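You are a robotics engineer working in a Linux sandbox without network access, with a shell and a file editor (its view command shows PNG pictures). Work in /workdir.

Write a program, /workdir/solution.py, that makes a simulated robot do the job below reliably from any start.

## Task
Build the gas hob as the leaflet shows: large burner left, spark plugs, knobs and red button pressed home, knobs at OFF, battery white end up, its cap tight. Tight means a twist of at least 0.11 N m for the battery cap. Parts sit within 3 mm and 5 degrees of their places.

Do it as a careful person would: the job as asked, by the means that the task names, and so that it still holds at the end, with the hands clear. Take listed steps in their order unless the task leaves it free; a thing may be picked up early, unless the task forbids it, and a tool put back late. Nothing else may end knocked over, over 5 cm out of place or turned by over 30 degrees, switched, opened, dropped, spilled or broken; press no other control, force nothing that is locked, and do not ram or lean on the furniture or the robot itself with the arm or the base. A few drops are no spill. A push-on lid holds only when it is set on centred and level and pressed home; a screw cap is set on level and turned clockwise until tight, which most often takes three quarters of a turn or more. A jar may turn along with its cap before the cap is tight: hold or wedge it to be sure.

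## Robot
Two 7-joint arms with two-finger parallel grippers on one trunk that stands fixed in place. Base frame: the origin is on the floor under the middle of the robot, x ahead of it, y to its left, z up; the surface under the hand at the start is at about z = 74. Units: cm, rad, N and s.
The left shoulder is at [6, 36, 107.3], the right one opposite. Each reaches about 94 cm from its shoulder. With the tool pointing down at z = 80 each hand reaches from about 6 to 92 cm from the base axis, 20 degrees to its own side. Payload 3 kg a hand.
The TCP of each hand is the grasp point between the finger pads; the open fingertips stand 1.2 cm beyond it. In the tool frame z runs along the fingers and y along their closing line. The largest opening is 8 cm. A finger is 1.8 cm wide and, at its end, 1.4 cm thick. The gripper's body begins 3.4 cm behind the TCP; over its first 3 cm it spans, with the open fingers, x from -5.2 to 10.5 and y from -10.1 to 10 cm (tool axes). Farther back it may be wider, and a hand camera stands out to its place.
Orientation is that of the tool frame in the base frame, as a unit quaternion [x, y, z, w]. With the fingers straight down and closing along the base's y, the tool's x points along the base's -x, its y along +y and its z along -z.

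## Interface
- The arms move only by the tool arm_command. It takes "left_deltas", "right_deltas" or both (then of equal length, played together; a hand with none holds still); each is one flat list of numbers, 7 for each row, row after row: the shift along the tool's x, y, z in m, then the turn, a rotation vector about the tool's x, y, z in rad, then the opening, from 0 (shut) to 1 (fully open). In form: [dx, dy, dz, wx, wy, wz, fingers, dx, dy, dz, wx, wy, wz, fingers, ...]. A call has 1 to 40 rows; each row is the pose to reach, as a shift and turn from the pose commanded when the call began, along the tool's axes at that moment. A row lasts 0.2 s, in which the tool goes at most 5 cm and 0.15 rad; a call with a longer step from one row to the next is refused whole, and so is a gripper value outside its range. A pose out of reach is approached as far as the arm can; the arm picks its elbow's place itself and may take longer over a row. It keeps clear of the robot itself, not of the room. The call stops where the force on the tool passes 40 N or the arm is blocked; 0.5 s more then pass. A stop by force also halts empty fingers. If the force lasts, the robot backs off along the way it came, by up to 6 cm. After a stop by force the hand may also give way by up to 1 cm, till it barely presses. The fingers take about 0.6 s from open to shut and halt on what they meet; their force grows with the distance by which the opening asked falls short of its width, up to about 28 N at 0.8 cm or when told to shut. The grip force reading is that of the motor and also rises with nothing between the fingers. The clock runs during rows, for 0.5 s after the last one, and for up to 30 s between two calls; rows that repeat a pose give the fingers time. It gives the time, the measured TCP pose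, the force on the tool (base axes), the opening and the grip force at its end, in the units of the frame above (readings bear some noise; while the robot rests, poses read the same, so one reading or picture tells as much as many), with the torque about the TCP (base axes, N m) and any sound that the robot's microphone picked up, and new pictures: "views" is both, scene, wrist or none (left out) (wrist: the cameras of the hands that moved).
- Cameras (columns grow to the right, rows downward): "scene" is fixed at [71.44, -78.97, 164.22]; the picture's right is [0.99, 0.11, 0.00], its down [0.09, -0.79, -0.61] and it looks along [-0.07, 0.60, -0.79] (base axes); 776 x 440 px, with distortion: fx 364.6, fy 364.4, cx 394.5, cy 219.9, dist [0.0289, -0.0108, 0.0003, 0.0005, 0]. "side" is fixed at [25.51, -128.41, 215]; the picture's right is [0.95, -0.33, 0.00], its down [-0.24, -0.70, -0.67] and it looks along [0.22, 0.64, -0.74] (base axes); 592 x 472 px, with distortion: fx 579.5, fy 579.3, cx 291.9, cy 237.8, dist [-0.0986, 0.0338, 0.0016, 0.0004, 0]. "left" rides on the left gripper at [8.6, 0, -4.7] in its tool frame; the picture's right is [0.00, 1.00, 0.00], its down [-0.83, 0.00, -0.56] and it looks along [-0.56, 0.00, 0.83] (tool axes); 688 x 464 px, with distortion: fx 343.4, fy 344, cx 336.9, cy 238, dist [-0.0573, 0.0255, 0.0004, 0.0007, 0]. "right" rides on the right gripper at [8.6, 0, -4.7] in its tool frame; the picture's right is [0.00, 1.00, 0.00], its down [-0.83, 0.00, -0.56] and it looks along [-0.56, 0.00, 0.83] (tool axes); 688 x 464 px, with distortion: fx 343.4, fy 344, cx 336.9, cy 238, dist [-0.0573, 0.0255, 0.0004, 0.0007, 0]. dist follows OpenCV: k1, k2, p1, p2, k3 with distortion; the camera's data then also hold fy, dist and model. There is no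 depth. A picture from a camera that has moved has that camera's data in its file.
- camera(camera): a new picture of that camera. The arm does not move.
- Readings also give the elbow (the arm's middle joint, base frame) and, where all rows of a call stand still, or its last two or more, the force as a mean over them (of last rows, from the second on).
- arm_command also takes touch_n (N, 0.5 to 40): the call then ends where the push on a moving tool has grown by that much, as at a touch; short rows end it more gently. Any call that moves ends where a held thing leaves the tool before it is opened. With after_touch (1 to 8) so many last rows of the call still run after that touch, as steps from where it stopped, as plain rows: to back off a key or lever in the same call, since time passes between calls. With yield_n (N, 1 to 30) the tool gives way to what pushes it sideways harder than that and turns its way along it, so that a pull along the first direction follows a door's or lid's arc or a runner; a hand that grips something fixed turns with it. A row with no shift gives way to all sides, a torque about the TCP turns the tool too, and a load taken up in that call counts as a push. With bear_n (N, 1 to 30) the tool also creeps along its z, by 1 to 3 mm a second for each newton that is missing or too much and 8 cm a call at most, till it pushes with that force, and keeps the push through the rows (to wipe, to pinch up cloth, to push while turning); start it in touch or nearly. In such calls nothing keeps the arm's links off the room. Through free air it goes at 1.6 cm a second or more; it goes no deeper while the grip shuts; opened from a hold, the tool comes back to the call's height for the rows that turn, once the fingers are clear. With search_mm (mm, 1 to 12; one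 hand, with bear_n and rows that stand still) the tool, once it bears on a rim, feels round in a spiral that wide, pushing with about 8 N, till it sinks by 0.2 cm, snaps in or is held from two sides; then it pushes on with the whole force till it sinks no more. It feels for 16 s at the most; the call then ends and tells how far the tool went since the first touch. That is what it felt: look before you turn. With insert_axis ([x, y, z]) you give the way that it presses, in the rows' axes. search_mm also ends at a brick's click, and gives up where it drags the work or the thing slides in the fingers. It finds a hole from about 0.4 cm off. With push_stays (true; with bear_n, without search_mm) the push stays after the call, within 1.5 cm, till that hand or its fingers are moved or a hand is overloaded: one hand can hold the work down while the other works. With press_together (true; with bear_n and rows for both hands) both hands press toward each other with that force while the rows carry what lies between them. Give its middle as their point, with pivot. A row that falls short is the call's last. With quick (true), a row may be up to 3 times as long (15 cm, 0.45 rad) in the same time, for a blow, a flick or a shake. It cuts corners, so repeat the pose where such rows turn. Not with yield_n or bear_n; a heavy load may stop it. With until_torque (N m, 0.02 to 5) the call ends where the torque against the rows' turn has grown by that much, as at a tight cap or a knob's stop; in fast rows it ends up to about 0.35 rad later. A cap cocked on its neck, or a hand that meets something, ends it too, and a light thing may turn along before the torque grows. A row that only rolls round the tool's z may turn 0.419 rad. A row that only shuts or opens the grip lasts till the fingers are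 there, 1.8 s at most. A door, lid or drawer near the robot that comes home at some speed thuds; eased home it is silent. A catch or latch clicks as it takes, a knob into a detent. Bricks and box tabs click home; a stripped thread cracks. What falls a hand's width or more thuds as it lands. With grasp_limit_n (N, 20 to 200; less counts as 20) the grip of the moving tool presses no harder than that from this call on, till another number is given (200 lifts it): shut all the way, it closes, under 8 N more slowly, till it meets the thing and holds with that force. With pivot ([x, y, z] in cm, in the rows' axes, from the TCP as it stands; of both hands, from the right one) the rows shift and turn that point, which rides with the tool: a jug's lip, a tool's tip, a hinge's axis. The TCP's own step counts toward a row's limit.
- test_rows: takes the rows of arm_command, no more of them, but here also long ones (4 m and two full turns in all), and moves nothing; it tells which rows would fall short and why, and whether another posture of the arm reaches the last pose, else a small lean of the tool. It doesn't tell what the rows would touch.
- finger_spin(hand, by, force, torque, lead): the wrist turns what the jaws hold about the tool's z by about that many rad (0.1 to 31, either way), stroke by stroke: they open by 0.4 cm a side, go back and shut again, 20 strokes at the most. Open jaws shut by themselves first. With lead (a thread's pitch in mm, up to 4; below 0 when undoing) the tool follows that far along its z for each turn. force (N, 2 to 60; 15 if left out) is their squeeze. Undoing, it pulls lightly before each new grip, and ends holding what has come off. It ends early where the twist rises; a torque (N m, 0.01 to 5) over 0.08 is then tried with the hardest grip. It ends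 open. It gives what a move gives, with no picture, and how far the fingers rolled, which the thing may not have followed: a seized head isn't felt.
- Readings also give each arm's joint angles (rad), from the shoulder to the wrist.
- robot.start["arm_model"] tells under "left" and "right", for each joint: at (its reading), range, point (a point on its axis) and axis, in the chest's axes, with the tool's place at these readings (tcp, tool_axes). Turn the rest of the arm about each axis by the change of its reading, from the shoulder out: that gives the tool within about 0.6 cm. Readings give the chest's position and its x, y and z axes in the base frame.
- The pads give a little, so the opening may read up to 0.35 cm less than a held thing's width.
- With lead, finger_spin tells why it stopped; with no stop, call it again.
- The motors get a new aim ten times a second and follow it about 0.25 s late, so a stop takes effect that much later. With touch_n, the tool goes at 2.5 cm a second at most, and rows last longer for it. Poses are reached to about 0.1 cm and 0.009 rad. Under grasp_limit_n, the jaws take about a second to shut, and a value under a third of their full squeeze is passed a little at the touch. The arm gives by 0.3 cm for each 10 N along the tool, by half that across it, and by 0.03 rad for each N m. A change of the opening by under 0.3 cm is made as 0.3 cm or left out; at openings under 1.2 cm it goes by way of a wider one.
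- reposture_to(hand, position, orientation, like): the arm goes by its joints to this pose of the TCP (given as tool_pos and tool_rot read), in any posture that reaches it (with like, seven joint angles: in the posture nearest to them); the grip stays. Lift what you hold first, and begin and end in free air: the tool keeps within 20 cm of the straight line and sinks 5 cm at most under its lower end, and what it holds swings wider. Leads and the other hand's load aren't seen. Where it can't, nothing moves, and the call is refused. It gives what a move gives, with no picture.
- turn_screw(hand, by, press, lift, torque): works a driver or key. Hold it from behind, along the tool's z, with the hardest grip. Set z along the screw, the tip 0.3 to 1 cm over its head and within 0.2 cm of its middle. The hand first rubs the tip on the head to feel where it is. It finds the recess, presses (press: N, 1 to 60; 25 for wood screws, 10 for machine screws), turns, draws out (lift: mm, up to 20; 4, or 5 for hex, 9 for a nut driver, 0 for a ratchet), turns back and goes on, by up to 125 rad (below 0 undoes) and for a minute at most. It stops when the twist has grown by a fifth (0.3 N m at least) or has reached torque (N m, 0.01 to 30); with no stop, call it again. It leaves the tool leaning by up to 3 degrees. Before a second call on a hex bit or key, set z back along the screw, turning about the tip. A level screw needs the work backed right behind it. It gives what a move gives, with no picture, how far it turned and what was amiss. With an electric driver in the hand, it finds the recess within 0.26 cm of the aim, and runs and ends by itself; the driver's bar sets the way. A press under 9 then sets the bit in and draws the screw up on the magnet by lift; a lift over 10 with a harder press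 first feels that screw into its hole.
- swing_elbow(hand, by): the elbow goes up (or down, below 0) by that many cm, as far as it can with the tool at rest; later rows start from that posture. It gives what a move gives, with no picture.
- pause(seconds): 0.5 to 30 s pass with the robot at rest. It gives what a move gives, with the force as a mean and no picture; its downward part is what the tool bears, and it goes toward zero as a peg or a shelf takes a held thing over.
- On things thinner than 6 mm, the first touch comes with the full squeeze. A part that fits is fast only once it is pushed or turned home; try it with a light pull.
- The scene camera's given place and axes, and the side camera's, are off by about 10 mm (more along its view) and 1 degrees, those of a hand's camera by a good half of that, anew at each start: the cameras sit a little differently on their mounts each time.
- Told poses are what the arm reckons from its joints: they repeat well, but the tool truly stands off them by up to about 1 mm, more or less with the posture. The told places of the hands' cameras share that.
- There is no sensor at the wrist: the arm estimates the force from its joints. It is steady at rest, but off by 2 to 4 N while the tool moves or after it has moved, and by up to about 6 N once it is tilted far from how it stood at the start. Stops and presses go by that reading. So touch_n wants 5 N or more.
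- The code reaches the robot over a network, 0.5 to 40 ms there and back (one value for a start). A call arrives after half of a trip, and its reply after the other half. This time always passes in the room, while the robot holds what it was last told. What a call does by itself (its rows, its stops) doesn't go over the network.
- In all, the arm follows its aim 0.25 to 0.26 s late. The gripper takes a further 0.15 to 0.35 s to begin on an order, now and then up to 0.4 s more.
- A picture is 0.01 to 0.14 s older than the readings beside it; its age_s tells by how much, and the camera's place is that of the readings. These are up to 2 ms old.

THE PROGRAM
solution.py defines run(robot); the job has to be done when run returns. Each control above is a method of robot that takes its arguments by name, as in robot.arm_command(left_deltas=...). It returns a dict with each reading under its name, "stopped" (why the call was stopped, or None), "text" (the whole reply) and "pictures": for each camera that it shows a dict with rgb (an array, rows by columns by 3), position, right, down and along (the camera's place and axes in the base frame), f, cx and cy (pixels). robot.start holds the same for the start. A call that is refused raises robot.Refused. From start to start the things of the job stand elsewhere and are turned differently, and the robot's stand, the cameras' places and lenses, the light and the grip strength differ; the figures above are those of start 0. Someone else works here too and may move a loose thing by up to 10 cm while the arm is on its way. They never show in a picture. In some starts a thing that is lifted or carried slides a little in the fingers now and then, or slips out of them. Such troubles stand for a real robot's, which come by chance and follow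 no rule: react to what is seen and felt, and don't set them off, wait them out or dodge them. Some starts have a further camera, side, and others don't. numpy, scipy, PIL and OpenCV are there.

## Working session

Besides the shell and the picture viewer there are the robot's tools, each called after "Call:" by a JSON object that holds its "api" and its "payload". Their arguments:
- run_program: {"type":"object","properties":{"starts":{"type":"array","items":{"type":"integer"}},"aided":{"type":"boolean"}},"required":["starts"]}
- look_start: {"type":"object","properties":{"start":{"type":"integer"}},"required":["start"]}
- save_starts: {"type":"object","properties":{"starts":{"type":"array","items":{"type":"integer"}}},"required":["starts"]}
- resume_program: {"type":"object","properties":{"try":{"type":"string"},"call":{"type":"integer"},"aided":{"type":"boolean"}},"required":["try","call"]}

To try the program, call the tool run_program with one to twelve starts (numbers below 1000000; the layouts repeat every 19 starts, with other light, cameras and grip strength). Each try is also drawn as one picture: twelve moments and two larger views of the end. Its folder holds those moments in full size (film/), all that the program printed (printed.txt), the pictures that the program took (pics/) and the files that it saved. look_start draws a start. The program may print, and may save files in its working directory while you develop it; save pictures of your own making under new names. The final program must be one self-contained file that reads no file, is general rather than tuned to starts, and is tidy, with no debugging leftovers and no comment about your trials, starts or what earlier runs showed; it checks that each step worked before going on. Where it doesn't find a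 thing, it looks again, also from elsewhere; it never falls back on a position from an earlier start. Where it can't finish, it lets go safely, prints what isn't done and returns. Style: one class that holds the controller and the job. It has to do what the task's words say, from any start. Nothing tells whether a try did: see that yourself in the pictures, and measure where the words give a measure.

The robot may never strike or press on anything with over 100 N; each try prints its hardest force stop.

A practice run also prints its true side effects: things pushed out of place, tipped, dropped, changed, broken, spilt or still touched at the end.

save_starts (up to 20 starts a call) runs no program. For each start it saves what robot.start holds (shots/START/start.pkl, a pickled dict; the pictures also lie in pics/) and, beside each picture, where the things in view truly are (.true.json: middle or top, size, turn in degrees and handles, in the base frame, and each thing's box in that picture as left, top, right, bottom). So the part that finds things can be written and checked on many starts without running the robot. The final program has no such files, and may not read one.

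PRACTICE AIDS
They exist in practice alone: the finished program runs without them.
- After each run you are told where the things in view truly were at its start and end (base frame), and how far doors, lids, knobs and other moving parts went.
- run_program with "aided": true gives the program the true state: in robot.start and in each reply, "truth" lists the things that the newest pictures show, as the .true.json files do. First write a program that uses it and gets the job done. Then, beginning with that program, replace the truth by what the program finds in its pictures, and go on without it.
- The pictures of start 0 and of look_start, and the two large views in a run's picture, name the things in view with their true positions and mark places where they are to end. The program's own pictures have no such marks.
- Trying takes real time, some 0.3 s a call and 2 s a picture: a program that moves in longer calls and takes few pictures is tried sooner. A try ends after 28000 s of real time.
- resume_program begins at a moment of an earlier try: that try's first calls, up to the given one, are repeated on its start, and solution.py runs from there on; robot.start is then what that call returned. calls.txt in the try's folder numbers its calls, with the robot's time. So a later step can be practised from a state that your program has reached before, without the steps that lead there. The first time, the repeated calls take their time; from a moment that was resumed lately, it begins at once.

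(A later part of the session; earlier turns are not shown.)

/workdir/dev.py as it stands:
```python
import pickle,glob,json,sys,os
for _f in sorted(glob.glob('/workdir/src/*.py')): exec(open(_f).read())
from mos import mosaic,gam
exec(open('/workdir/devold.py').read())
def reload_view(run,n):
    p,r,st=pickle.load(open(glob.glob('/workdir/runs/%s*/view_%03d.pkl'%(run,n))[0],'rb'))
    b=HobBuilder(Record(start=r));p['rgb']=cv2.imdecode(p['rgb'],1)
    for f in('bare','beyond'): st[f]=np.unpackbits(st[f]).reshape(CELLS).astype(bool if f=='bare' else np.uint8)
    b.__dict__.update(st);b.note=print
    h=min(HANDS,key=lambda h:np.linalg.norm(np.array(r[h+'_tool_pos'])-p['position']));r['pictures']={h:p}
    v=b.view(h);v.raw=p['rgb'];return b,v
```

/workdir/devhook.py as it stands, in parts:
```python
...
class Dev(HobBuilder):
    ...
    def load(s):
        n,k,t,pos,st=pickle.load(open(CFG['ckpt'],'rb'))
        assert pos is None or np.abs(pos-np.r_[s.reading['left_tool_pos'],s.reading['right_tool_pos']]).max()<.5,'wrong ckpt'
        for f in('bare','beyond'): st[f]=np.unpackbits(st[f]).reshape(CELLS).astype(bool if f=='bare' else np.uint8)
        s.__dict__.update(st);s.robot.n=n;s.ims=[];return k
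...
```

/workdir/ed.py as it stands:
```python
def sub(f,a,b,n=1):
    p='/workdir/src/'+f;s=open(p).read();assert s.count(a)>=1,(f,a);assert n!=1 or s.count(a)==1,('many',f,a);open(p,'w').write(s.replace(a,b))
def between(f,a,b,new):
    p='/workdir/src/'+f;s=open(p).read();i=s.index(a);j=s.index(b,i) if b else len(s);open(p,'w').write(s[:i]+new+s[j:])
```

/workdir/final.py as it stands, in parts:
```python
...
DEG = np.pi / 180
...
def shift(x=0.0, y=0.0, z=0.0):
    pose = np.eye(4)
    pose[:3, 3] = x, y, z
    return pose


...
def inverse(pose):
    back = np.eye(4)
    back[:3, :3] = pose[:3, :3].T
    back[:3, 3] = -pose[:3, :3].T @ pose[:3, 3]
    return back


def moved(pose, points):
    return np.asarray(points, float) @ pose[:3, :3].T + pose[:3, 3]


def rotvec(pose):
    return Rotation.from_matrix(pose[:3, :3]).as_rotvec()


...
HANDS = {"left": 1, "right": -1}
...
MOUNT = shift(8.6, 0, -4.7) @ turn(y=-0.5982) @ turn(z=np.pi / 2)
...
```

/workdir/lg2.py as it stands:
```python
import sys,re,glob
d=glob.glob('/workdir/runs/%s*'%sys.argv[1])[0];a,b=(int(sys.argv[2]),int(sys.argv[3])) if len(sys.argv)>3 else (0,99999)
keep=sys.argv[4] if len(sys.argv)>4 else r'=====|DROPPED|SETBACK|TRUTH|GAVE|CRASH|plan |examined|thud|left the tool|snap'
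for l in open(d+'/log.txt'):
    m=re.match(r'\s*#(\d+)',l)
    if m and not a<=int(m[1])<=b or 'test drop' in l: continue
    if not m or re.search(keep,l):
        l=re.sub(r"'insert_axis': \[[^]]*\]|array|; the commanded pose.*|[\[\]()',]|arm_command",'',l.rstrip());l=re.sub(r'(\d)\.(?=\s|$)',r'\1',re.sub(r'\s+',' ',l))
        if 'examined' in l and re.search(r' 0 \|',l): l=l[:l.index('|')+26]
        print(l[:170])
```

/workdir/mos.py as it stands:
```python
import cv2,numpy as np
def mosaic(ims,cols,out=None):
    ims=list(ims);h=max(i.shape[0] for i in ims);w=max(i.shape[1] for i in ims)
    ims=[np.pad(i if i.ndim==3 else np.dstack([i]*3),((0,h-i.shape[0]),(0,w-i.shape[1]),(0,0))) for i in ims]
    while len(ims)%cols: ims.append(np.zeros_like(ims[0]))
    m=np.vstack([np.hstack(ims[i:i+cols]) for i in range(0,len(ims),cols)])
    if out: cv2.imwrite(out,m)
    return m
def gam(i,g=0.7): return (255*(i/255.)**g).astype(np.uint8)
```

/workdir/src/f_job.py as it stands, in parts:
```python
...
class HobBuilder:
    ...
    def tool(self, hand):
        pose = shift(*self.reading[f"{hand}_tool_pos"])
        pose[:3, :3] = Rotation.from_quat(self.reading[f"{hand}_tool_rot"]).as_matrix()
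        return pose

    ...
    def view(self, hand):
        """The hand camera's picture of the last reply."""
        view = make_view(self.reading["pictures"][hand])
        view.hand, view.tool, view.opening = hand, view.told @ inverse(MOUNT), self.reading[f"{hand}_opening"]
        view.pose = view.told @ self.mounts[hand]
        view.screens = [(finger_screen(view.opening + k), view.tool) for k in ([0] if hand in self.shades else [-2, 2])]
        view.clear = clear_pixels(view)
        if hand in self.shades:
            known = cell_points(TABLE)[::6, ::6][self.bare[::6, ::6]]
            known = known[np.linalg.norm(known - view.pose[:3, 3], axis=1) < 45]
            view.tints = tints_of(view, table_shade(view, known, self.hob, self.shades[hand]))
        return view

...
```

```bash
cd /workdir && grep -E "missing|follow|SHIFT" runs/034_start3[67]/log.txt | cut -c1-150; python3 - <<'E'
import json,glob
for s in range(19):
    T={}
    for f in glob.glob('shots/%d/**/*.true.json'%s,recursive=True):
        d=json.load(open(f));d=d.get('things',d) if isinstance(d,dict) else d
        for t in d: T.setdefault(t['name'],set()).add(tuple(t.get('centre') or t.get('middle')))
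    print(s,T.get('igniter battery'),T.get('spark plug'))
E
```

```text
runs/034_start36/log.txt:#21 missing []
runs/034_start36/log.txt:#66 SHIFTED
runs/034_start36/log.txt:#75 follow 0.69 [-3.89  6.04 -0.03] -7.94
runs/034_start36/log.txt:#82 follow 0.77 [ 0.01 -0.01 -0.04] -0.07
runs/034_start36/log.txt:#128 follow 0.75 [-0.11 -0.03  0.  ] -0.04
runs/034_start36/log.txt:#176 SHIFTED
runs/034_start36/log.txt:#187 follow 0.76 [ 1.38 -1.05 -0.03] 2.93
runs/034_start36/log.txt:#194 follow 0.77 [ 0.04  0.   -0.01] 0.02
runs/034_start36/log.txt:#205 follow 0.74 [ 0.17  0.03 -0.06] 0.06
runs/034_start36/log.txt:#258 follow 0.73 [ 0.15  0.02 -0.  ] 0.05
runs/034_start36/log.txt:#334 follow 0.72 [ 0.16  0.03 -0.03] 0.07
runs/034_start36/log.txt:#362 follow 0.73 [ 0.13  0.07 -0.04] 0.07
runs/034_start36/log.txt:#393 follow 0.73 [ 0.12  0.04 -0.05] 0.09
runs/034_start36/log.txt:#430 follow 0.73 [ 0.16 -0.04 -0.09] 0.04
runs/034_start36/log.txt:#468 follow 0.76 [0.01 0.02 0.02] 0.09
runs/034_start36/log.txt:#507 follow 0.77 [ 0.01 -0.03  0.  ] 0.03
runs/034_start36/log.txt:#516 follow 0.74 [ 0.16  0.03 -0.04] 0.04
runs/034_start36/log.txt:#615 follow 0.75 [ 0.09  0.11 -0.05] -0.29
runs/034_start37/log.txt:#22 missing ['battery']
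runs/034_start37/log.txt:#71 SHIFTED
runs/034_start37/log.txt:#80 follow 0.69 [-4.09  5.92 -0.04] -8.03
runs/034_start37/log.txt:#89 follow 0.8 [-0.01  0.    0.  ] -0.01
runs/034_start37/log.txt:#126 follow 0.79 [-0.01 -0.04 -0.02] -0.02
runs/034_start37/log.txt:#164 follow 0.79 [-0.01 -0.02  0.01] -0.04
runs/034_start37/log.txt:#198 follow 0.79 [-0.   -0.02 -0.01] -0.03
runs/034_start37/log.txt:#228 follow 0.79 [ 0.01 -0.   -0.02] -0.02
runs/034_start37/log.txt:#315 follow 0.73 [0.   0.02 0.01] 0.0
runs/034_start37/log.txt:#333 SHIFTED
runs/034_start37/log.txt:#343 follow 0.66 [ 1.59 -0.92 -0.02] 3.02
runs/034_start37/log.txt:#351 follow 0.64 [-0.01  0.03  0.04] -0.03
runs/034_start37/log.txt:#411 follow 0.75 [-0.09 -0.09  0.03] -0.06
runs/034_start37/log.txt:#443 follow 0.74 [-0.09 -0.07  0.02] -0.05
runs/034_start37/log.txt:#475 follow 0.74 [-0.08 -0.1   0.04] -0.05
runs/034_start37/log.txt:#511 follow 0.65 [-0.06 -0.03  0.05] -0.15
runs/034_start37/log.txt:#544 follow 0.75 [-0.09 -0.09  0.04] -0.15
runs/034_start37/log.txt:#590 follow 0.74 [-0.11 -0.1   0.  ] -0.19
runs/034_start37/log.txt:#624 follow 0.76 [-0.11 -0.09  0.01] -0.19
runs/034_start37/log.txt:#657 follow 0.74 [-0.12 -0.1  -0.02] -0.15
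runs/034_start37/log.txt:#687 follow 0.65 [-0.03 -0.02  0.04] -0.13
runs/034_start37/log.txt:#733 follow 0.64 [-0.05 -0.01  0.03] -0.13
runs/034_start37/log.txt:#788 follow 0.64 [-0.05  0.02  0.03] -0.13
runs/034_start37/log.txt:#844 follow 0.63 [-0.03 -0.01  0.05] -0.14
runs/034_start37/log.txt:#886 follow 0.74 [-0.12 -0.11 -0.01] -0.16
runs/034_start37/log.txt:#926 follow 0.74 [-0.12 -0.1  -0.01] -0.14
runs/034_start37/log.txt:#966 follow 0.73 [-0.14 -0.11  0.  ] -0.15
runs/034_start37/log.txt:#1005 follow 0.74 [-0.13 -0.11  0.  ] -0.12
runs/034_start37/log.txt:#1014 follow 0.75 [-0.12 -0.11  0.03] -0.13
runs/034_start37/log.txt:#1132 follow 0.64 [-0.   -0.02  0.06] -0.27
0 {(48.4, -1.8, 76.5)} {(54.0, -3.3, 76.1)}
1 {(44.7, 7.3, 76.5)} {(49.4, 3.1, 76.1)}
2 {(40.1, 16.7, 76.5)} {(46.7, 8.3, 76.1)}
3 {(50.7, -15.6, 76.5)} {(54.2, -3.7, 76.1)}
4 {(35.6, -17.3, 76.5)} {(40.9, -6.7, 76.1)}
5 {(40.8, -17.1, 76.5)} None
6 {(56.1, 10.4, 76.5)} {(52.2, 1.4, 76.1)}
7 {(51.3, 5.4, 76.5)} {(45.6, 4.7, 76.1)}
8 {(50.3, 6.3, 76.5)} {(50.9, -3.4, 76.1)}
9 {(45.4, 7.1, 76.5)} {(47.2, 11.7, 76.1)}
10 {(46.0, -13.7, 76.5)} {(52.5, -14.8, 76.1)}
11 {(55.5, 2.9, 76.5)} {(50.2, 4.9, 76.1)}
12 {(30.4, -4.1, 76.5)} {(35.9, -3.0, 76.1)}
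13 {(56.4, -5.3, 76.5)} {(49.4, -10.7, 76.1)}
14 {(39.9, -14.4, 76.5)} {(45.0, -6.3, 76.1)}
15 {(43.4, -10.6, 76.5)} None
16 {(45.9, 9.4, 76.5)} {(40.5, 3.6, 76.1)}
17 {(40.2, -3.0, 76.5)} {(49.9, -1.0, 76.1)}
18 {(40.9, -16.0, 76.9)} {(41.5, -12.5, 76.1)}
```

```bash
cd /workdir && grep -vE "stock|sighted|examined|elbow|swing" runs/034_start37/log.txt | awk '{n=$1; gsub("#","",n); if (n+0>=59 && n+0<=126) print}' | cut -c1-190
```

```text
#59 hob 0.88 [-0.06 -0.05 -0.01] -0.01
#59 check 0.92 [-0.01 -0.   -0.02] [-0.3 -0.2  0. ]
#59 ===== 2 drip bowl wall 176
#59 plan drip bowl left 0.31 [ 49.  22.  76. -24.   0.   0.] [ 63.  -2.  82. -19.   0.   0.]
#61 close look 0.96 [0.04 0.02 0.  ] 0.01
#64 gripped 7.1 [ 0.03  0.04 -0.03] [1.6, 1.8, -0.6]
#66 held 0.0 0.85 [0.04 0.   0.06] [ 0.  -0.1 -0.2]
#66 hob 0.87 [ 0.01 -0.   -0.  ] 0.01
#69 lowered [ 0.03 -0.   -0.05] [0.5, 0.4, 1.8]
#70 opened [ 0.04 -0.01 -0.1 ] [-0.2, 0.8, 2.1]
#71 hob 0.83 [ 0.01 -0.01  0.  ] -0.02
#71 check 0.87 [ 0.09 -0.01 -0.01] [-0.1  0.1 -0.6]
#71 ===== 3 drip bowl wall 204
#71 SHIFTED
#71 plan drip bowl right 0.62 [ 44. -37.  76.  58.   0.   0.] [ 67. -26.  82. -26.   0.   0.]
#73 close look 0.95 [0.06 0.04 0.  ] 0.46
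#76 gripped 7.17 [ 0.05 -0.02  0.01] [-0.7, -3.0, 1.0]
#78 held 0.0 0.86 [ 0.17  0.01 -0.34] [-0.2 -0.3  0.1]
#78 hob 0.19 [-0.02 -0.07  0.  ] 0.0
#80 follow 0.69 [-4.09  5.92 -0.04] -8.03
#80 SETBACK the hob has been shifted
#83 lowered [0.11 0.01 0.14] [-2.8, 2.0, 10.1]
#84 bear 7 [ 0.04  0.01 -0.03] [-2.4, 0.2, 7.5]
#84 borne [0.15 0.02 0.11] [-2.4, 0.2, 7.5]
#86 opened [0.02 0.05 0.12] [-0.3, 0.3, 1.5]
#89 follow 0.8 [-0.01  0.    0.  ] -0.01
#92 TRUTH [([63.5, -2.3, 80.9], -94.0, 0), ([48.3, -39.9, 74.7], -90.0, 0)]
#92 plan drip bowl right 0.29 [ 48. -40.  76.   0.   0.   0.] [ 62. -20.  82.  -4.   0.   0.]
#93 close look 0.95 [-0.    0.02  0.  ] 0.03
#96 gripped 7.18 [0.01 0.04 0.01] [0.8, -1.4, 1.0]
#98 held 0.0 0.89 [ 0.17  0.   -0.32] [ 0.1 -0.1 -0.2]
#98 hob 0.86 [-0.01  0.03 -0.01] 0.04
   #100 arm_command {'touch_n': 10} stopped in row 10 (right hand): the force on the tool changed by as much as was asked; the commanded pose now lies on the row's line, as far along as the 
#100 lowered [-0.07  0.03  1.9 ] [-0.8, -1.4, -0.9]
#101 bear 7 [-0.01 -0.02 -1.19] [0.5, -1.8, 1.6]
#101 borne [-0.08  0.01  0.71] [0.5, -1.8, 1.6]
   #102 arm_command {'bear_n': 8, 'insert_axis': [-0.00014809270603397727, -0.003998503062917386, 0.999991994988863], 'search_mm': 3} the right tool went since the first touch: [-0.05, -0.08
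#102 bear 8 [-0.04 -0.08 -0.32] [1.2, 4.7, 6.7]
#102 searched [-0.12 -0.06  0.39] [1.2, 4.7, 6.7]
#104 held 0.0 0.89 [ 0.01 -0.    0.07] [ 0.1  0.3 -0. ]
#104 hob 0.79 [ 0.    0.03 -0.  ] 0.09
   #107 arm_command {'touch_n': 10} stopped in row 11 (right hand): the force on the tool changed by as much as was asked; the commanded pose now lies on the row's line, as far along as the 
#107 lowered [-0.11  0.01  1.85] [-1.8, 0.0, -0.3]
#108 bear 7 [ 0.02  0.   -0.94] [-4.0, 0.9, 2.0]
#108 borne [-0.09  0.01  0.91] [-4.0, 0.9, 2.0]
   #109 arm_command {'bear_n': 8, 'insert_axis': [0.001649233626752811, -0.01006753051282359, 0.9999479610748839], 'search_mm': 3} the right tool went since the first touch: [-0.11, -0.09, 0
#109 bear 8 [-0.13 -0.07 -0.5 ] [2.0, 11.2, 6.0]
#109 searched [-0.21 -0.06  0.41] [2.0, 11.2, 6.0]
#111 held 0.0 0.89 [0.   0.   0.07] [-0.1  0.1  0. ]
#111 hob 0.86 [ 0.02  0.05 -0.01] 0.03
#112 held 0.0 0.89 [-0.01 -0.    0.01] [ 0.  -0.1 -0.1]
#112 hob 0.83 [ 0.01  0.03 -0.01] 0.07
   #114 arm_command {'touch_n': 10} stopped in row 11 (right hand): the force on the tool changed by as much as was asked; the commanded pose now lies on the row's line, as far along as the 
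#114 lowered [-0.09  0.06  1.94] [-0.7, -0.8, 1.3]
#115 bear 7 [-0.02 -0.05 -0.52] [-1.1, -0.9, 1.8]
#115 borne [-0.11  0.01  1.42] [-1.1, -0.9, 1.8]
   #116 arm_command {'bear_n': 8, 'insert_axis': [-0.002227213831538188, -0.005921227068752469, 0.9999799890940562], 'search_mm': 3} the right tool went since the first touch: [-0.17, -0.02,
#116 bear 8 [-0.15  0.   -1.05] [6.7, 1.7, 6.1]
#116 searched [-0.25  0.01  0.37] [6.7, 1.7, 6.1]
#117 SETBACK the drip bowl does not go onto its seat
   #120 arm_command {'touch_n': 10} stopped in row 6 (right hand): the force on the tool changed by as much as was asked; the commanded pose now lies on the row's line, as far along as the t
#120 lowered [-0.    0.01  0.38] [-1.1, -2.1, 1.6]
#121 bear 7 [0.   0.01 0.  ] [-0.7, -3.9, 8.2]
#121 borne [-0.    0.02  0.38] [-0.7, -3.9, 8.2]
#123 opened [-0.09  0.02  0.34] [-1.9, -2.6, 0.1]
#124 close look 0.95 [-0.17  0.24  0.  ] 0.05
#126 follow 0.79 [-0.01 -0.04 -0.02] -0.02
#126 plan drip bowl right 2.62 [ 52. -38.  76. -75.  -8.   0.] [ 62. -20.  82. 161.  -8.   0.]
```

```bash
cd /workdir; cat > d.py <<'E'
from dev import *
for run in ('034_start37','034_start36','033_start30','027_start27','027_start28','024_start24'):
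    fs=sorted(glob.glob('runs/%s/view_*.pkl'%run));D={}
    for f in fs[:60]:
        p,r,st=pickle.load(open(f,'rb'));h=min(HANDS,key=lambda h:np.linalg.norm(np.array(r[h+'_tool_pos'])-p['position']))
        T=shift(*r[h+'_tool_pos']);T[:3,:3]=Rotation.from_quat(r[h+'_tool_rot']).as_matrix()
        D.setdefault(h,[]).append(moved(inverse(T),p['position']));M=st['mounts']
    for h in D: print(run,h,'told',np.mean(D[h],0).round(2),np.std(D[h],0).round(2),'true',(MOUNT@M[h])[:3,3].round(2),(rotvec(M[h])/DEG).round(2),p['f'])
E
python3 d.py; awk '/plan /{h=($0~/ right /)?"R":"L"; nm=$3" "$4} / held /&&h!=""{print $1,h,nm,$4,$5,$6,$7,$8; h=""}' runs/034_start37/log.txt | head -40
```

```text
034_start37 right told [ 8.38 -0.   -4.37] [0.02 0.02 0.02] true [ 9.49  0.08 -6.26] [ 0.29 -0.06  0.7 ] 343.4
034_start37 left told [ 8.57  0.05 -4.79] [0.05 0.04 0.02] true [ 7.87  0.27 -4.52] [-0.31  0.53 -0.27] 343.4
034_start36 right told [ 8.55  0.   -4.71] [0.02 0.03 0.02] true [ 9.03  0.37 -4.63] [-0.2  -0.36 -0.13] 343.4
034_start36 left told [ 8.62 -0.05 -4.78] [0.04 0.03 0.02] true [ 8.87  0.05 -4.73] [ 0.29 -0.24  0.26] 343.4
033_start30 left told [ 8.54  0.01 -4.78] [0.04 0.03 0.02] true [ 8.26 -0.27 -5.08] [-0.16  0.7   0.13] 343.4
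033_start30 right told [ 8.59  0.01 -4.71] [0.02 0.02 0.01] true [ 8.58  0.3  -3.65] [-0.53  0.53 -0.11] 343.4
027_start27 right told [ 8.57  0.02 -4.71] [0.02 0.02 0.02] true [ 9.42 -0.09 -4.94] [ 0.1  -0.11  0.17] 343.4
027_start27 left told [ 8.54 -0.04 -4.78] [0.04 0.04 0.02] true [ 8.32 -0.42 -4.09] [-0.19 -0.17  0.21] 343.4
027_start28 right told [ 8.56  0.01 -4.72] [0.02 0.02 0.02] true [ 8.08 -0.04 -4.72] [-0.66  0.25 -0.16] 343.4
027_start28 left told [ 8.6  -0.06 -4.78] [0.03 0.03 0.02] true [ 9.07 -0.45 -4.44] [-0.53 -0.46  0.4 ] 343.4
024_start24 right told [ 8.56  0.02 -4.72] [0.02 0.03 0.02] true [ 8.29 -0.17 -4.62] [ 0.23 -0.37 -0.01] 343.4
024_start24 left told [ 8.57 -0.05 -4.78] [0.04 0.03 0.02] true [ 8.04  0.54 -3.87] [ 0.08  0.29 -0.41] 343.4
#31 R spark plug 0.71 [-0.27 -0.01 -0.01] [
#49 R spark plug 0.69 [ 0.07 0.03 -0.
#66 L drip bowl 0.85 [0.04 0. 0.06] [
#78 R drip bowl 0.86 [ 0.17 0.01 -0.34]
#98 R drip bowl 0.89 [ 0.17 0. -0.32]
#134 R drip bowl 0.84 [ 0.26 0.01 -0.32]
#170 R drip bowl 0.87 [ 0.21 0.03 -0.29]
#206 R large burner 0.93 [ 0.21 0.01 -0.38]
#236 L large burner 0.85 [0.12 0.01 0.04] [-0.1
#246 L small burner 0.87 [0.04 0.01 0.05] [-0.1
#257 L large flame 0.67 [ 0.07 -0. 0.03]
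#272 R small flame 0.81 [ 0.17 0.01 -0.33]
#287 R large burner 0.91 [ 0.14 0.01 -0.3
#327 L large burner 0.76 [0.08 0.01 0.03] [-0.3
#341 L small burner 0.85 [0.06 0.01 0.02] [-0.2
#359 R small burner 0.86 [ 0.17 0.01 -0.34]
#374 L pan support 0.73 [0.02 0.01 0.01] [
#387 R pan support 0.78 [ 0.18 0. -0.35]
#419 R pan support 0.73 [ 0.19 0.03 -0.32]
#451 R pan support 0.72 [ 0.21 0.02 -0.33]
#481 R pan support 0.76 [ 0.16 -0. -0.34]
#523 R bezel right 0.92 [ 0.23 0.01 -0.38]
#556 L bezel left 0.84 [ 0.12 0.01 -0.01]
#568 R bezel right 0.96 [ 0.24 0.01 -0.36]
#600 R bezel right 0.94 [ 0.23 0. -0.36]
#637 L bezel left 0.83 [0.08 0.01 0. ]
#670 R knob right 0.84 [-0.08 -0.02 -0.01] [
#1063 L battery cap 0.91 [ 0.08 -0. 0.01]
#1161 L red button 0.9 [ 0.07 -0. 0.01]
```

```bash
cd /workdir && python3 - <<'E'
from ed import *
sub('f_job.py','view.hand, view.tool, view.opening = hand, view.told @ inverse(MOUNT), self.reading[f"{hand}_opening"]','view.hand, view.tool, view.opening = hand, self.tool(hand), self.reading[f"{hand}_opening"]')
E
python3 lg2.py 034_start36 | cut -c1-200 | grep -E "=====|DROPPED|SETBACK|TRUTH|snap|plan|CRASH|examined" | sed -n '/===== 12/,$p' | head -60; python3 lg2.py 034_start37 678 732 | grep -E "examined|sighted|DROP" | cut -c1-170;  python3 lg2.py 034_start37 842 883 | grep -E "examined|sighted|DROP" | cut -c1-170
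```

```text
#248 ===== 12 bezel wall 765
#248 plan bezel right 0.91 49 -16 75 -0 10 0 57 4 82 15 10 0
#256 DROPPED bezel 50.6 -3.1 81.7
#261 examined bezel 49.4 -5.1 74.8 2.27 91.04 |0.84 91 49.4 -5.2 74.4 2 121 0 277 |0.31 -129 50.7 -4.7 75.8 73 -10 175 118
#261 TRUTH 45.7 35.2 74.4 -81.0 0 49.4 -5.2 74.4 103.0 0
#264 examined battery 40.8 -3 74.8 2.15 51.38 |0.66 51 40.2 -2.9 76.4 1 74 0 188 |0.28 -146 40.7 -2.6 76.6 14 5 72 162
#264 TRUTH 40.2 -3.0 76.5 -117.0 0
#264 plan bezel left 0.79 45 35 75 -0 10 0 57 4 82 -15 10 0
#276 ===== 13 bezel wall 927
#276 plan knob right 2.44 45 -7 75 4 0 0 52 -36 75 -90 0 0
#291 examined knob 52.5 -35.8 74.8 2.09 71.81 |0.84 72 52.2 -35.8 75.2 1 125 145 293 |0.42 -164 52 -35.7 75.6 101 2 586 217
#291 TRUTH 57.0 3.8 80.6 -97.0 0 49.4 -5.2 74.4 103.0 0 52.2 -35.8 75.2 -90.0 0
#291 plan battery left 0.25 40 -3 79 -43 0 0 48 14 79 -30 0 0
#302 plan push bezel left 53 -4 76 -180 -15 0 49 -5 76 -180 -15 0
#312 examined bezel 46 -5.3 74.8 2.21 101.76 |0.88 102 46 -5.3 74.4 1 132 0 277 |0.22 -237 46.2 -6.8 76.1 93 -4 218 206
#312 TRUTH 57.0 3.8 80.6 -97.0 0 45.9 -5.3 74.4 93.0 0
#312 plan bezel right 0.8 46 -5 75 27 10 0 57 -14 82 15 10 0
#324 ===== 14 knob wall 1139
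#324 plan knob right 0.39 52 -36 76 -0 0 0 57 4 83 -0 0 0
#332 DROPPED knob 48.2 -18 78.5
#337 examined knob 46.9 -21.7 74.8 2.03 69.65 |0.85 70 46.6 -21.6 75.2 1 124 150 293
#337 TRUTH 57.0 3.8 80.6 -97.0 0 56.9 -13.8 80.6 75.0 0 46.6 -21.6 75.2 -90.0 0 50.0 -23.4 75.2 -125.0 0
#337 plan knob right 0.91 47 -22 76 -0 0 0 57 4 83 -0 0 0
 #349 {bear_n: 20 } heard: snap
#353 ===== 15 knob wall 1267
#353 plan knob right 3.28 50 -23 76 -5 20 0 58 -34 76 30 20 0
#360 DROPPED knob 54.6 -32.5 76.3
#366 examined knob 50.8 -31.2 74.8 2.03 89.42 |0.87 89 50.6 -31.2 75.2 1 140 129 294
#366 TRUTH 57.0 3.8 80.6 -97.0 0 56.9 -13.8 80.6 75.0 0 56.9 3.8 82.3 -90.0 0 50.6 -31.1 75.2 -112.0 0
#366 plan knob right 4.57 50 -31 76 -22 30 0 56 -14 84 -0 30 0
 #378 {bear_n: 20 } heard: snap
#382 ===== 16 battery wall 1417
#382 plan battery right 0.9 48 14 79 45 0 0 57 -5 82 -0 0 0
#391 DROPPED battery 50.1 1.6 79.1
#398 examined battery 50.1 1.6 76.4 7 -84.53 |0.40 -85 48.8 5.2 78.3 179 21 119 125 |0.15 -91 56.8 -5.1 78.9 0 -13 0 65
#408 examined battery 60.2 -17.1 81.8 8 -89.82 |0.20 -90 56.8 -5.1 78.9 0 -10 0 73 |0.02 -169 54.4 -22.9 77.7 126 -26 43 95
#410 examined battery 60.2 -5.1 81 8 -75.81 |0.17 -76 51 6.5 74.6 85 1 53 59 |0.19 -82 56.8 -5.1 78.9 0 -12 0 62
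#413 examined battery 60.2 6.9 81.8 8 -88.6 |0.21 -89 56.8 -5.1 78.9 0 -12 0 71 |0.09 -103 52.6 0.2 74.9 94 -14 103 59
#416 examined battery 71.2 -17.1 82.4 8 -77.23 |0.13 -77 56.8 -5.1 78.9 0 -13 0 50 |0.09 -206 63.9 -23.3 82.2 132 -29 61 133
#418 examined battery 71.2 -5.1 81 8 -80.25 |0.19 -80 56.8 -5.1 78.9 0 -10 0 63 |0.20 -176 62 -12.2 82.9 95 -6 379 140
#421 examined battery 71.2 6.9 82.3 8 -65.09 |0.20 -65 56.8 -5.1 78.9 0 -9 0 49 |0.28 -113 63.8 1.6 83.9 53 -16 86 93
#428 SETBACK the battery was not found
#433 examined battery 67.2 -5.1 81 7 -85.3 |0.19 -85 56.8 -5.1 78.9 0 -12 0 66 |0.25 -136 59 -13.4 82.4 27 -6 266 115
#445 examined battery 60.2 -17.1 81.8 8 -88.59 |0.20 -89 56.8 -5.1 78.9 0 -10 0 72 |0.00 -208 52.9 -23 78.2 127 -34 10 120
#447 examined battery 60.2 -5.1 81 8 -83.34 |0.18 -83 56.8 -5.1 78.9 0 -12 0 63 |0.20 -103 52 5.3 75.7 78 0 80 86
#450 examined battery 60.2 6.9 81.8 8 -80.47 |0.25 -80 56.8 -5.1 78.9 0 -10 0 71 |0.11 -135 52.5 -0.5 75 87 -15 116 84
#453 examined battery 71.2 -17.1 82.4 8 -76.86 |0.14 -77 56.8 -5.1 78.9 0 -13 0 50 |0.10 -158 63.2 -23.9 81.9 148 -27 20 102
#455 examined battery 71.2 -5.1 81 8 -83.95 |0.18 -84 56.8 -5.1 78.9 0 -12 0 63 |0.17 -192 63.6 -12.1 82.5 35 -26 106 137
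#458 examined battery 71.2 6.9 82.3 8 -68.59 |0.18 -69 56.8 -5.1 78.9 0 -10 0 49 |0.27 -109 63.3 1.7 83.2 54 -14 75 90
#466 SETBACK the battery was not found
#472 examined battery 67.2 -5.1 81 7 -89.73 |0.17 -90 56.8 -5.1 78.9 0 -13 0 66 |0.20 -172 61.3 -10.4 82.4 37 -8 179 135
#484 examined battery 60.2 -17.1 81.8 8 -85.43 |0.22 -85 56.8 -5.1 78.9 0 -9 0 72 |0.00 -244 52.7 -23 79.3 114 -42 23 138
#486 examined battery 60.2 -5.1 81 8 -86.16 |0.17 -86 56.8 -5.1 78.9 0 -13 0 63 |0.39 -96 49.4 4.2 77.9 38 4 96 128
#489 examined battery 60.2 6.9 81.8 8 -80.04 |0.25 -80 56.8 -5.1 78.9 0 -9 0 71 |0.13 -148 51.9 0.6 75.8 136 -10 170 100
#492 examined battery 71.2 -17.1 82.4 8 -76.17 |0.14 -76 56.8 -5.1 78.9 0 -13 0 51 |0.14 -215 63.9 -23.1 81.9 132 -30 123 144
#494 examined battery 71.2 -5.1 81 8 -82.72 |0.18 -83 56.8 -5.1 78.9 0 -11 0 63 |0.23 -141 61.2 -13.4 82.8 25 -8 192 115
#497 examined battery 71.2 6.9 82.3 8 -67.13 |0.18 -67 56.8 -5.1 78.9 0 -9 0 49 |0.28 -103 63.2 1.8 83.3 53 -13 66 88
#505 SETBACK the battery was not found
#505 ===== 17 battery cap wall 2947
#507 plan battery cap right 0.75 42 -52 76 -30 0 0 57 -5 83 30 0 0
#685 DROPPED knob 47 -18.8 84.5
#691 examined knob 44.5 -15.5 74.8 2.37 -84.69 |0.56 -85 44.3 -15.6 75.8 35 37 452 258 |0.45 -103 44.2 -15.6 75.2 150 5 713 151
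#693 examined knob 47 -18.8 74.8 7 -184.1 |0.40 -184 42.2 -16.2 77.5 110 -9 447 193 |0.27 -356 51.8 -19 82.3 0 -50 441 294
#699 examined knob 43.9 -14.5 74.8 3.27 -85.56 |0.55 -86 44.2 -15.6 75.8 35 36 383 251 |0.48 -113 43.9 -15.6 75.8 80 8 420 186
#706 examined knob 54.9 -22.5 81.8 8 -118.96 |0.29 -119 61.9 -23.8 82.2 150 -10 104 107 |0.43 -125 55.4 -18.1 81.9 124 -9 195 156
#708 examined knob 55.8 -10.5 81 8 -147.15 |0.39 -147 57.6 -6 83 84 -16 152 170 |0.43 -153 52.6 -18 82.7 150 -12 316 187
#712 examined knob 56.7 1.5 81.8 8 -79.41 |0.60 -79 53.1 -1.5 82.3 0 -24 60 225 |0.48 -94 53.8 -0.2 82.2 84 -1 386 140
#715 examined knob 65.9 -23.3 81 8 -48.68 |0.51 -49 62.8 -23.9 82.3 85 0 46 93 |0.49 -54 77.7 -20.7 78.9 142 20 437 113
#717 examined knob 66.8 -11.3 81 8 -75.56 |0.53 -76 65.7 -5.6 82 60 -16 74 123 |0.37 -112 65 -5.7 82.3 97 -20 56 118
#721 examined knob 67.6 0.7 82.4 8 -63.44 |0.66 -63 53.1 -1.5 82.3 0 -21 79 286 |0.32 -103 61.2 -3.7 81.6 114 -3 39 117
#731 examined knob 77.9 6.7 74.8 4.48 -93.32 |0.28 -93 75.3 6.1 78.2 133 -3 146 83 |0.28 -117 79 7.3 76 126 4 85 122
#842 examined knob 77.9 6.5 74.8 4.71 -71.48 |0.33 -71 77.3 6 76.2 48 7 47 88 |0.25 -111 77.7 5.4 75.9 124 -9 115 89
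#849 examined battery 62.8 -11 81 7 -105.72 |0.15 -106 52.4 -10.3 78.9 0 -16 0 75 |0.22 -159 55.3 -18.6 82.5 51 -10 150 126
#860 examined battery 54.9 -22.5 81.8 8 -88.59 |0.18 -89 52.4 -10.3 78.9 0 -12 0 67 |0.08 -170 49.1 -31.7 77.7 138 -19 20 112
#862 examined battery 55.8 -10.5 81 8 -87.56 |0.16 -88 52.4 -10.3 78.9 0 -13 0 63 |0.10 -198 48.7 -17 81.1 123 -11 118 138
#866 examined battery 56.7 1.5 81.8 8 -75.11 |0.16 -75 52.4 -10.3 78.9 0 -13 0 51 |0.06 -180 48.7 -6.6 80.1 108 -16 120 110
#869 examined battery 65.9 -23.3 81 8 -124.13 |0.00 -124 57.3 -33.8 76.6 25 -4 19 80 |0.00 -133 57.9 -33.4 77.1 24 -2 15 87
#871 examined battery 66.8 -11.3 81 8 -92.8 |0.18 -93 52.4 -10.3 78.9 0 -12 0 71 |0.14 -152 58.4 -19.3 82.7 46 -23 10 107
#875 examined battery 67.6 0.7 82.4 8 -209.32 |0.13 -209 60.1 -4.2 82.7 33 -32 69 143 |0.20 -252 59.8 -6.8 82.8 59 -22 321 192
```

Call:
{"api": "save_starts", "payload": {"starts": [100,101,102,103,104,105,106,107,108,109,110,111,112,113,114,115,116,117,118,119]}}

```text
shots/100: start.pkl, pics/000_scene.true.json, pics/000_right.true.json, pics/000_left.true.json, pics/000_side.true.json
shots/101: start.pkl, pics/000_scene.true.json, pics/000_right.true.json, pics/000_left.true.json, pics/000_side.true.json
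shots/102: start.pkl, pics/000_scene.true.json, pics/000_right.true.json, pics/000_left.true.json, pics/000_side.true.json
shots/103: start.pkl, pics/000_scene.true.json, pics/000_right.true.json, pics/000_left.true.json, pics/000_side.true.json
shots/104: start.pkl, pics/000_scene.true.json, pics/000_right.true.json, pics/000_left.true.json, pics/000_side.true.json
shots/105: start.pkl, pics/000_scene.true.json, pics/000_right.true.json, pics/000_left.true.json, pics/000_side.true.json
shots/106: start.pkl, pics/000_scene.true.json, pics/000_right.true.json, pics/000_left.true.json, pics/000_side.true.json
shots/107: start.pkl, pics/000_scene.true.json, pics/000_right.true.json, pics/000_left.true.json, pics/000_side.true.json
shots/108: start.pkl, pics/000_scene.true.json, pics/000_right.true.json, pics/000_left.true.json, pics/000_side.true.json
shots/109: start.pkl, pics/000_scene.true.json, pics/000_right.true.json, pics/000_left.true.json, pics/000_side.true.json
shots/110: start.pkl, pics/000_scene.true.json, pics/000_right.true.json, pics/000_left.true.json, pics/000_side.true.json
shots/111: start.pkl, pics/000_scene.true.json, pics/000_right.true.json, pics/000_left.true.json, pics/000_side.true.json
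shots/112: start.pkl, pics/000_scene.true.json, pics/000_right.true.json, pics/000_left.true.json, pics/000_side.true.json
shots/113: start.pkl, pics/000_scene.true.json, pics/000_right.true.json, pics/000_left.true.json, pics/000_side.true.json
shots/114: start.pkl, pics/000_scene.true.json, pics/000_right.true.json, pics/000_left.true.json, pics/000_side.true.json
shots/115: start.pkl, pics/000_scene.true.json, pics/000_right.true.json, pics/000_left.true.json, pics/000_side.true.json
shots/116: start.pkl, pics/000_scene.true.json, pics/000_right.true.json, pics/000_left.true.json, pics/000_side.true.json
shots/117: start.pkl, pics/000_scene.true.json, pics/000_right.true.json, pics/000_left.true.json, pics/000_side.true.json
shots/118: start.pkl, pics/000_scene.true.json, pics/000_right.true.json, pics/000_left.true.json, pics/000_side.true.json
shots/119: start.pkl, pics/000_scene.true.json, pics/000_right.true.json, pics/000_left.true.json, pics/000_side.true.json
```

```bash
cd /workdir && ls && wc -l src/*.py && cat cfg.json
```

```text
__pycache__
ba0.py
ba1.py
bat.py
build.py
cal4.pkl
cal9.pkl
cam.py
cfg.json
col.py
d.py
dev.py
devhook.py
devold.py
ed.py
final.py
final_v1.py
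hob4.pkl
hook1.py
knobs.py
lg.py
lg2.py
lib.py
lint.py
m_bowl.py
m_hob.py
m_knob.py
m_more.py
m_parts.py
mos.py
o1.txt
o2.txt
pics
prof.py
pv.py
replay.py
runs
sh.py
shots
side.py
solution.py
src
src_v1
start0
states
summ.py
t1.py
t_cal.py
t_ex.py
t_ex2.py
t_lie.py
t_lie2.py
t_sur.py
v
ver.py
x1.py
   198 src/a_geom.py
   120 src/b_models.py
   277 src/c_vision.py
   255 src/d_survey.py
   276 src/e_plan.py
   948 src/f_job.py
  2074 total
{"drops":[12,14,15,16,17,18],"attempts":4,"shift":{"3":[4,-6,8],"9":[-1.5,1,-3]}}
```

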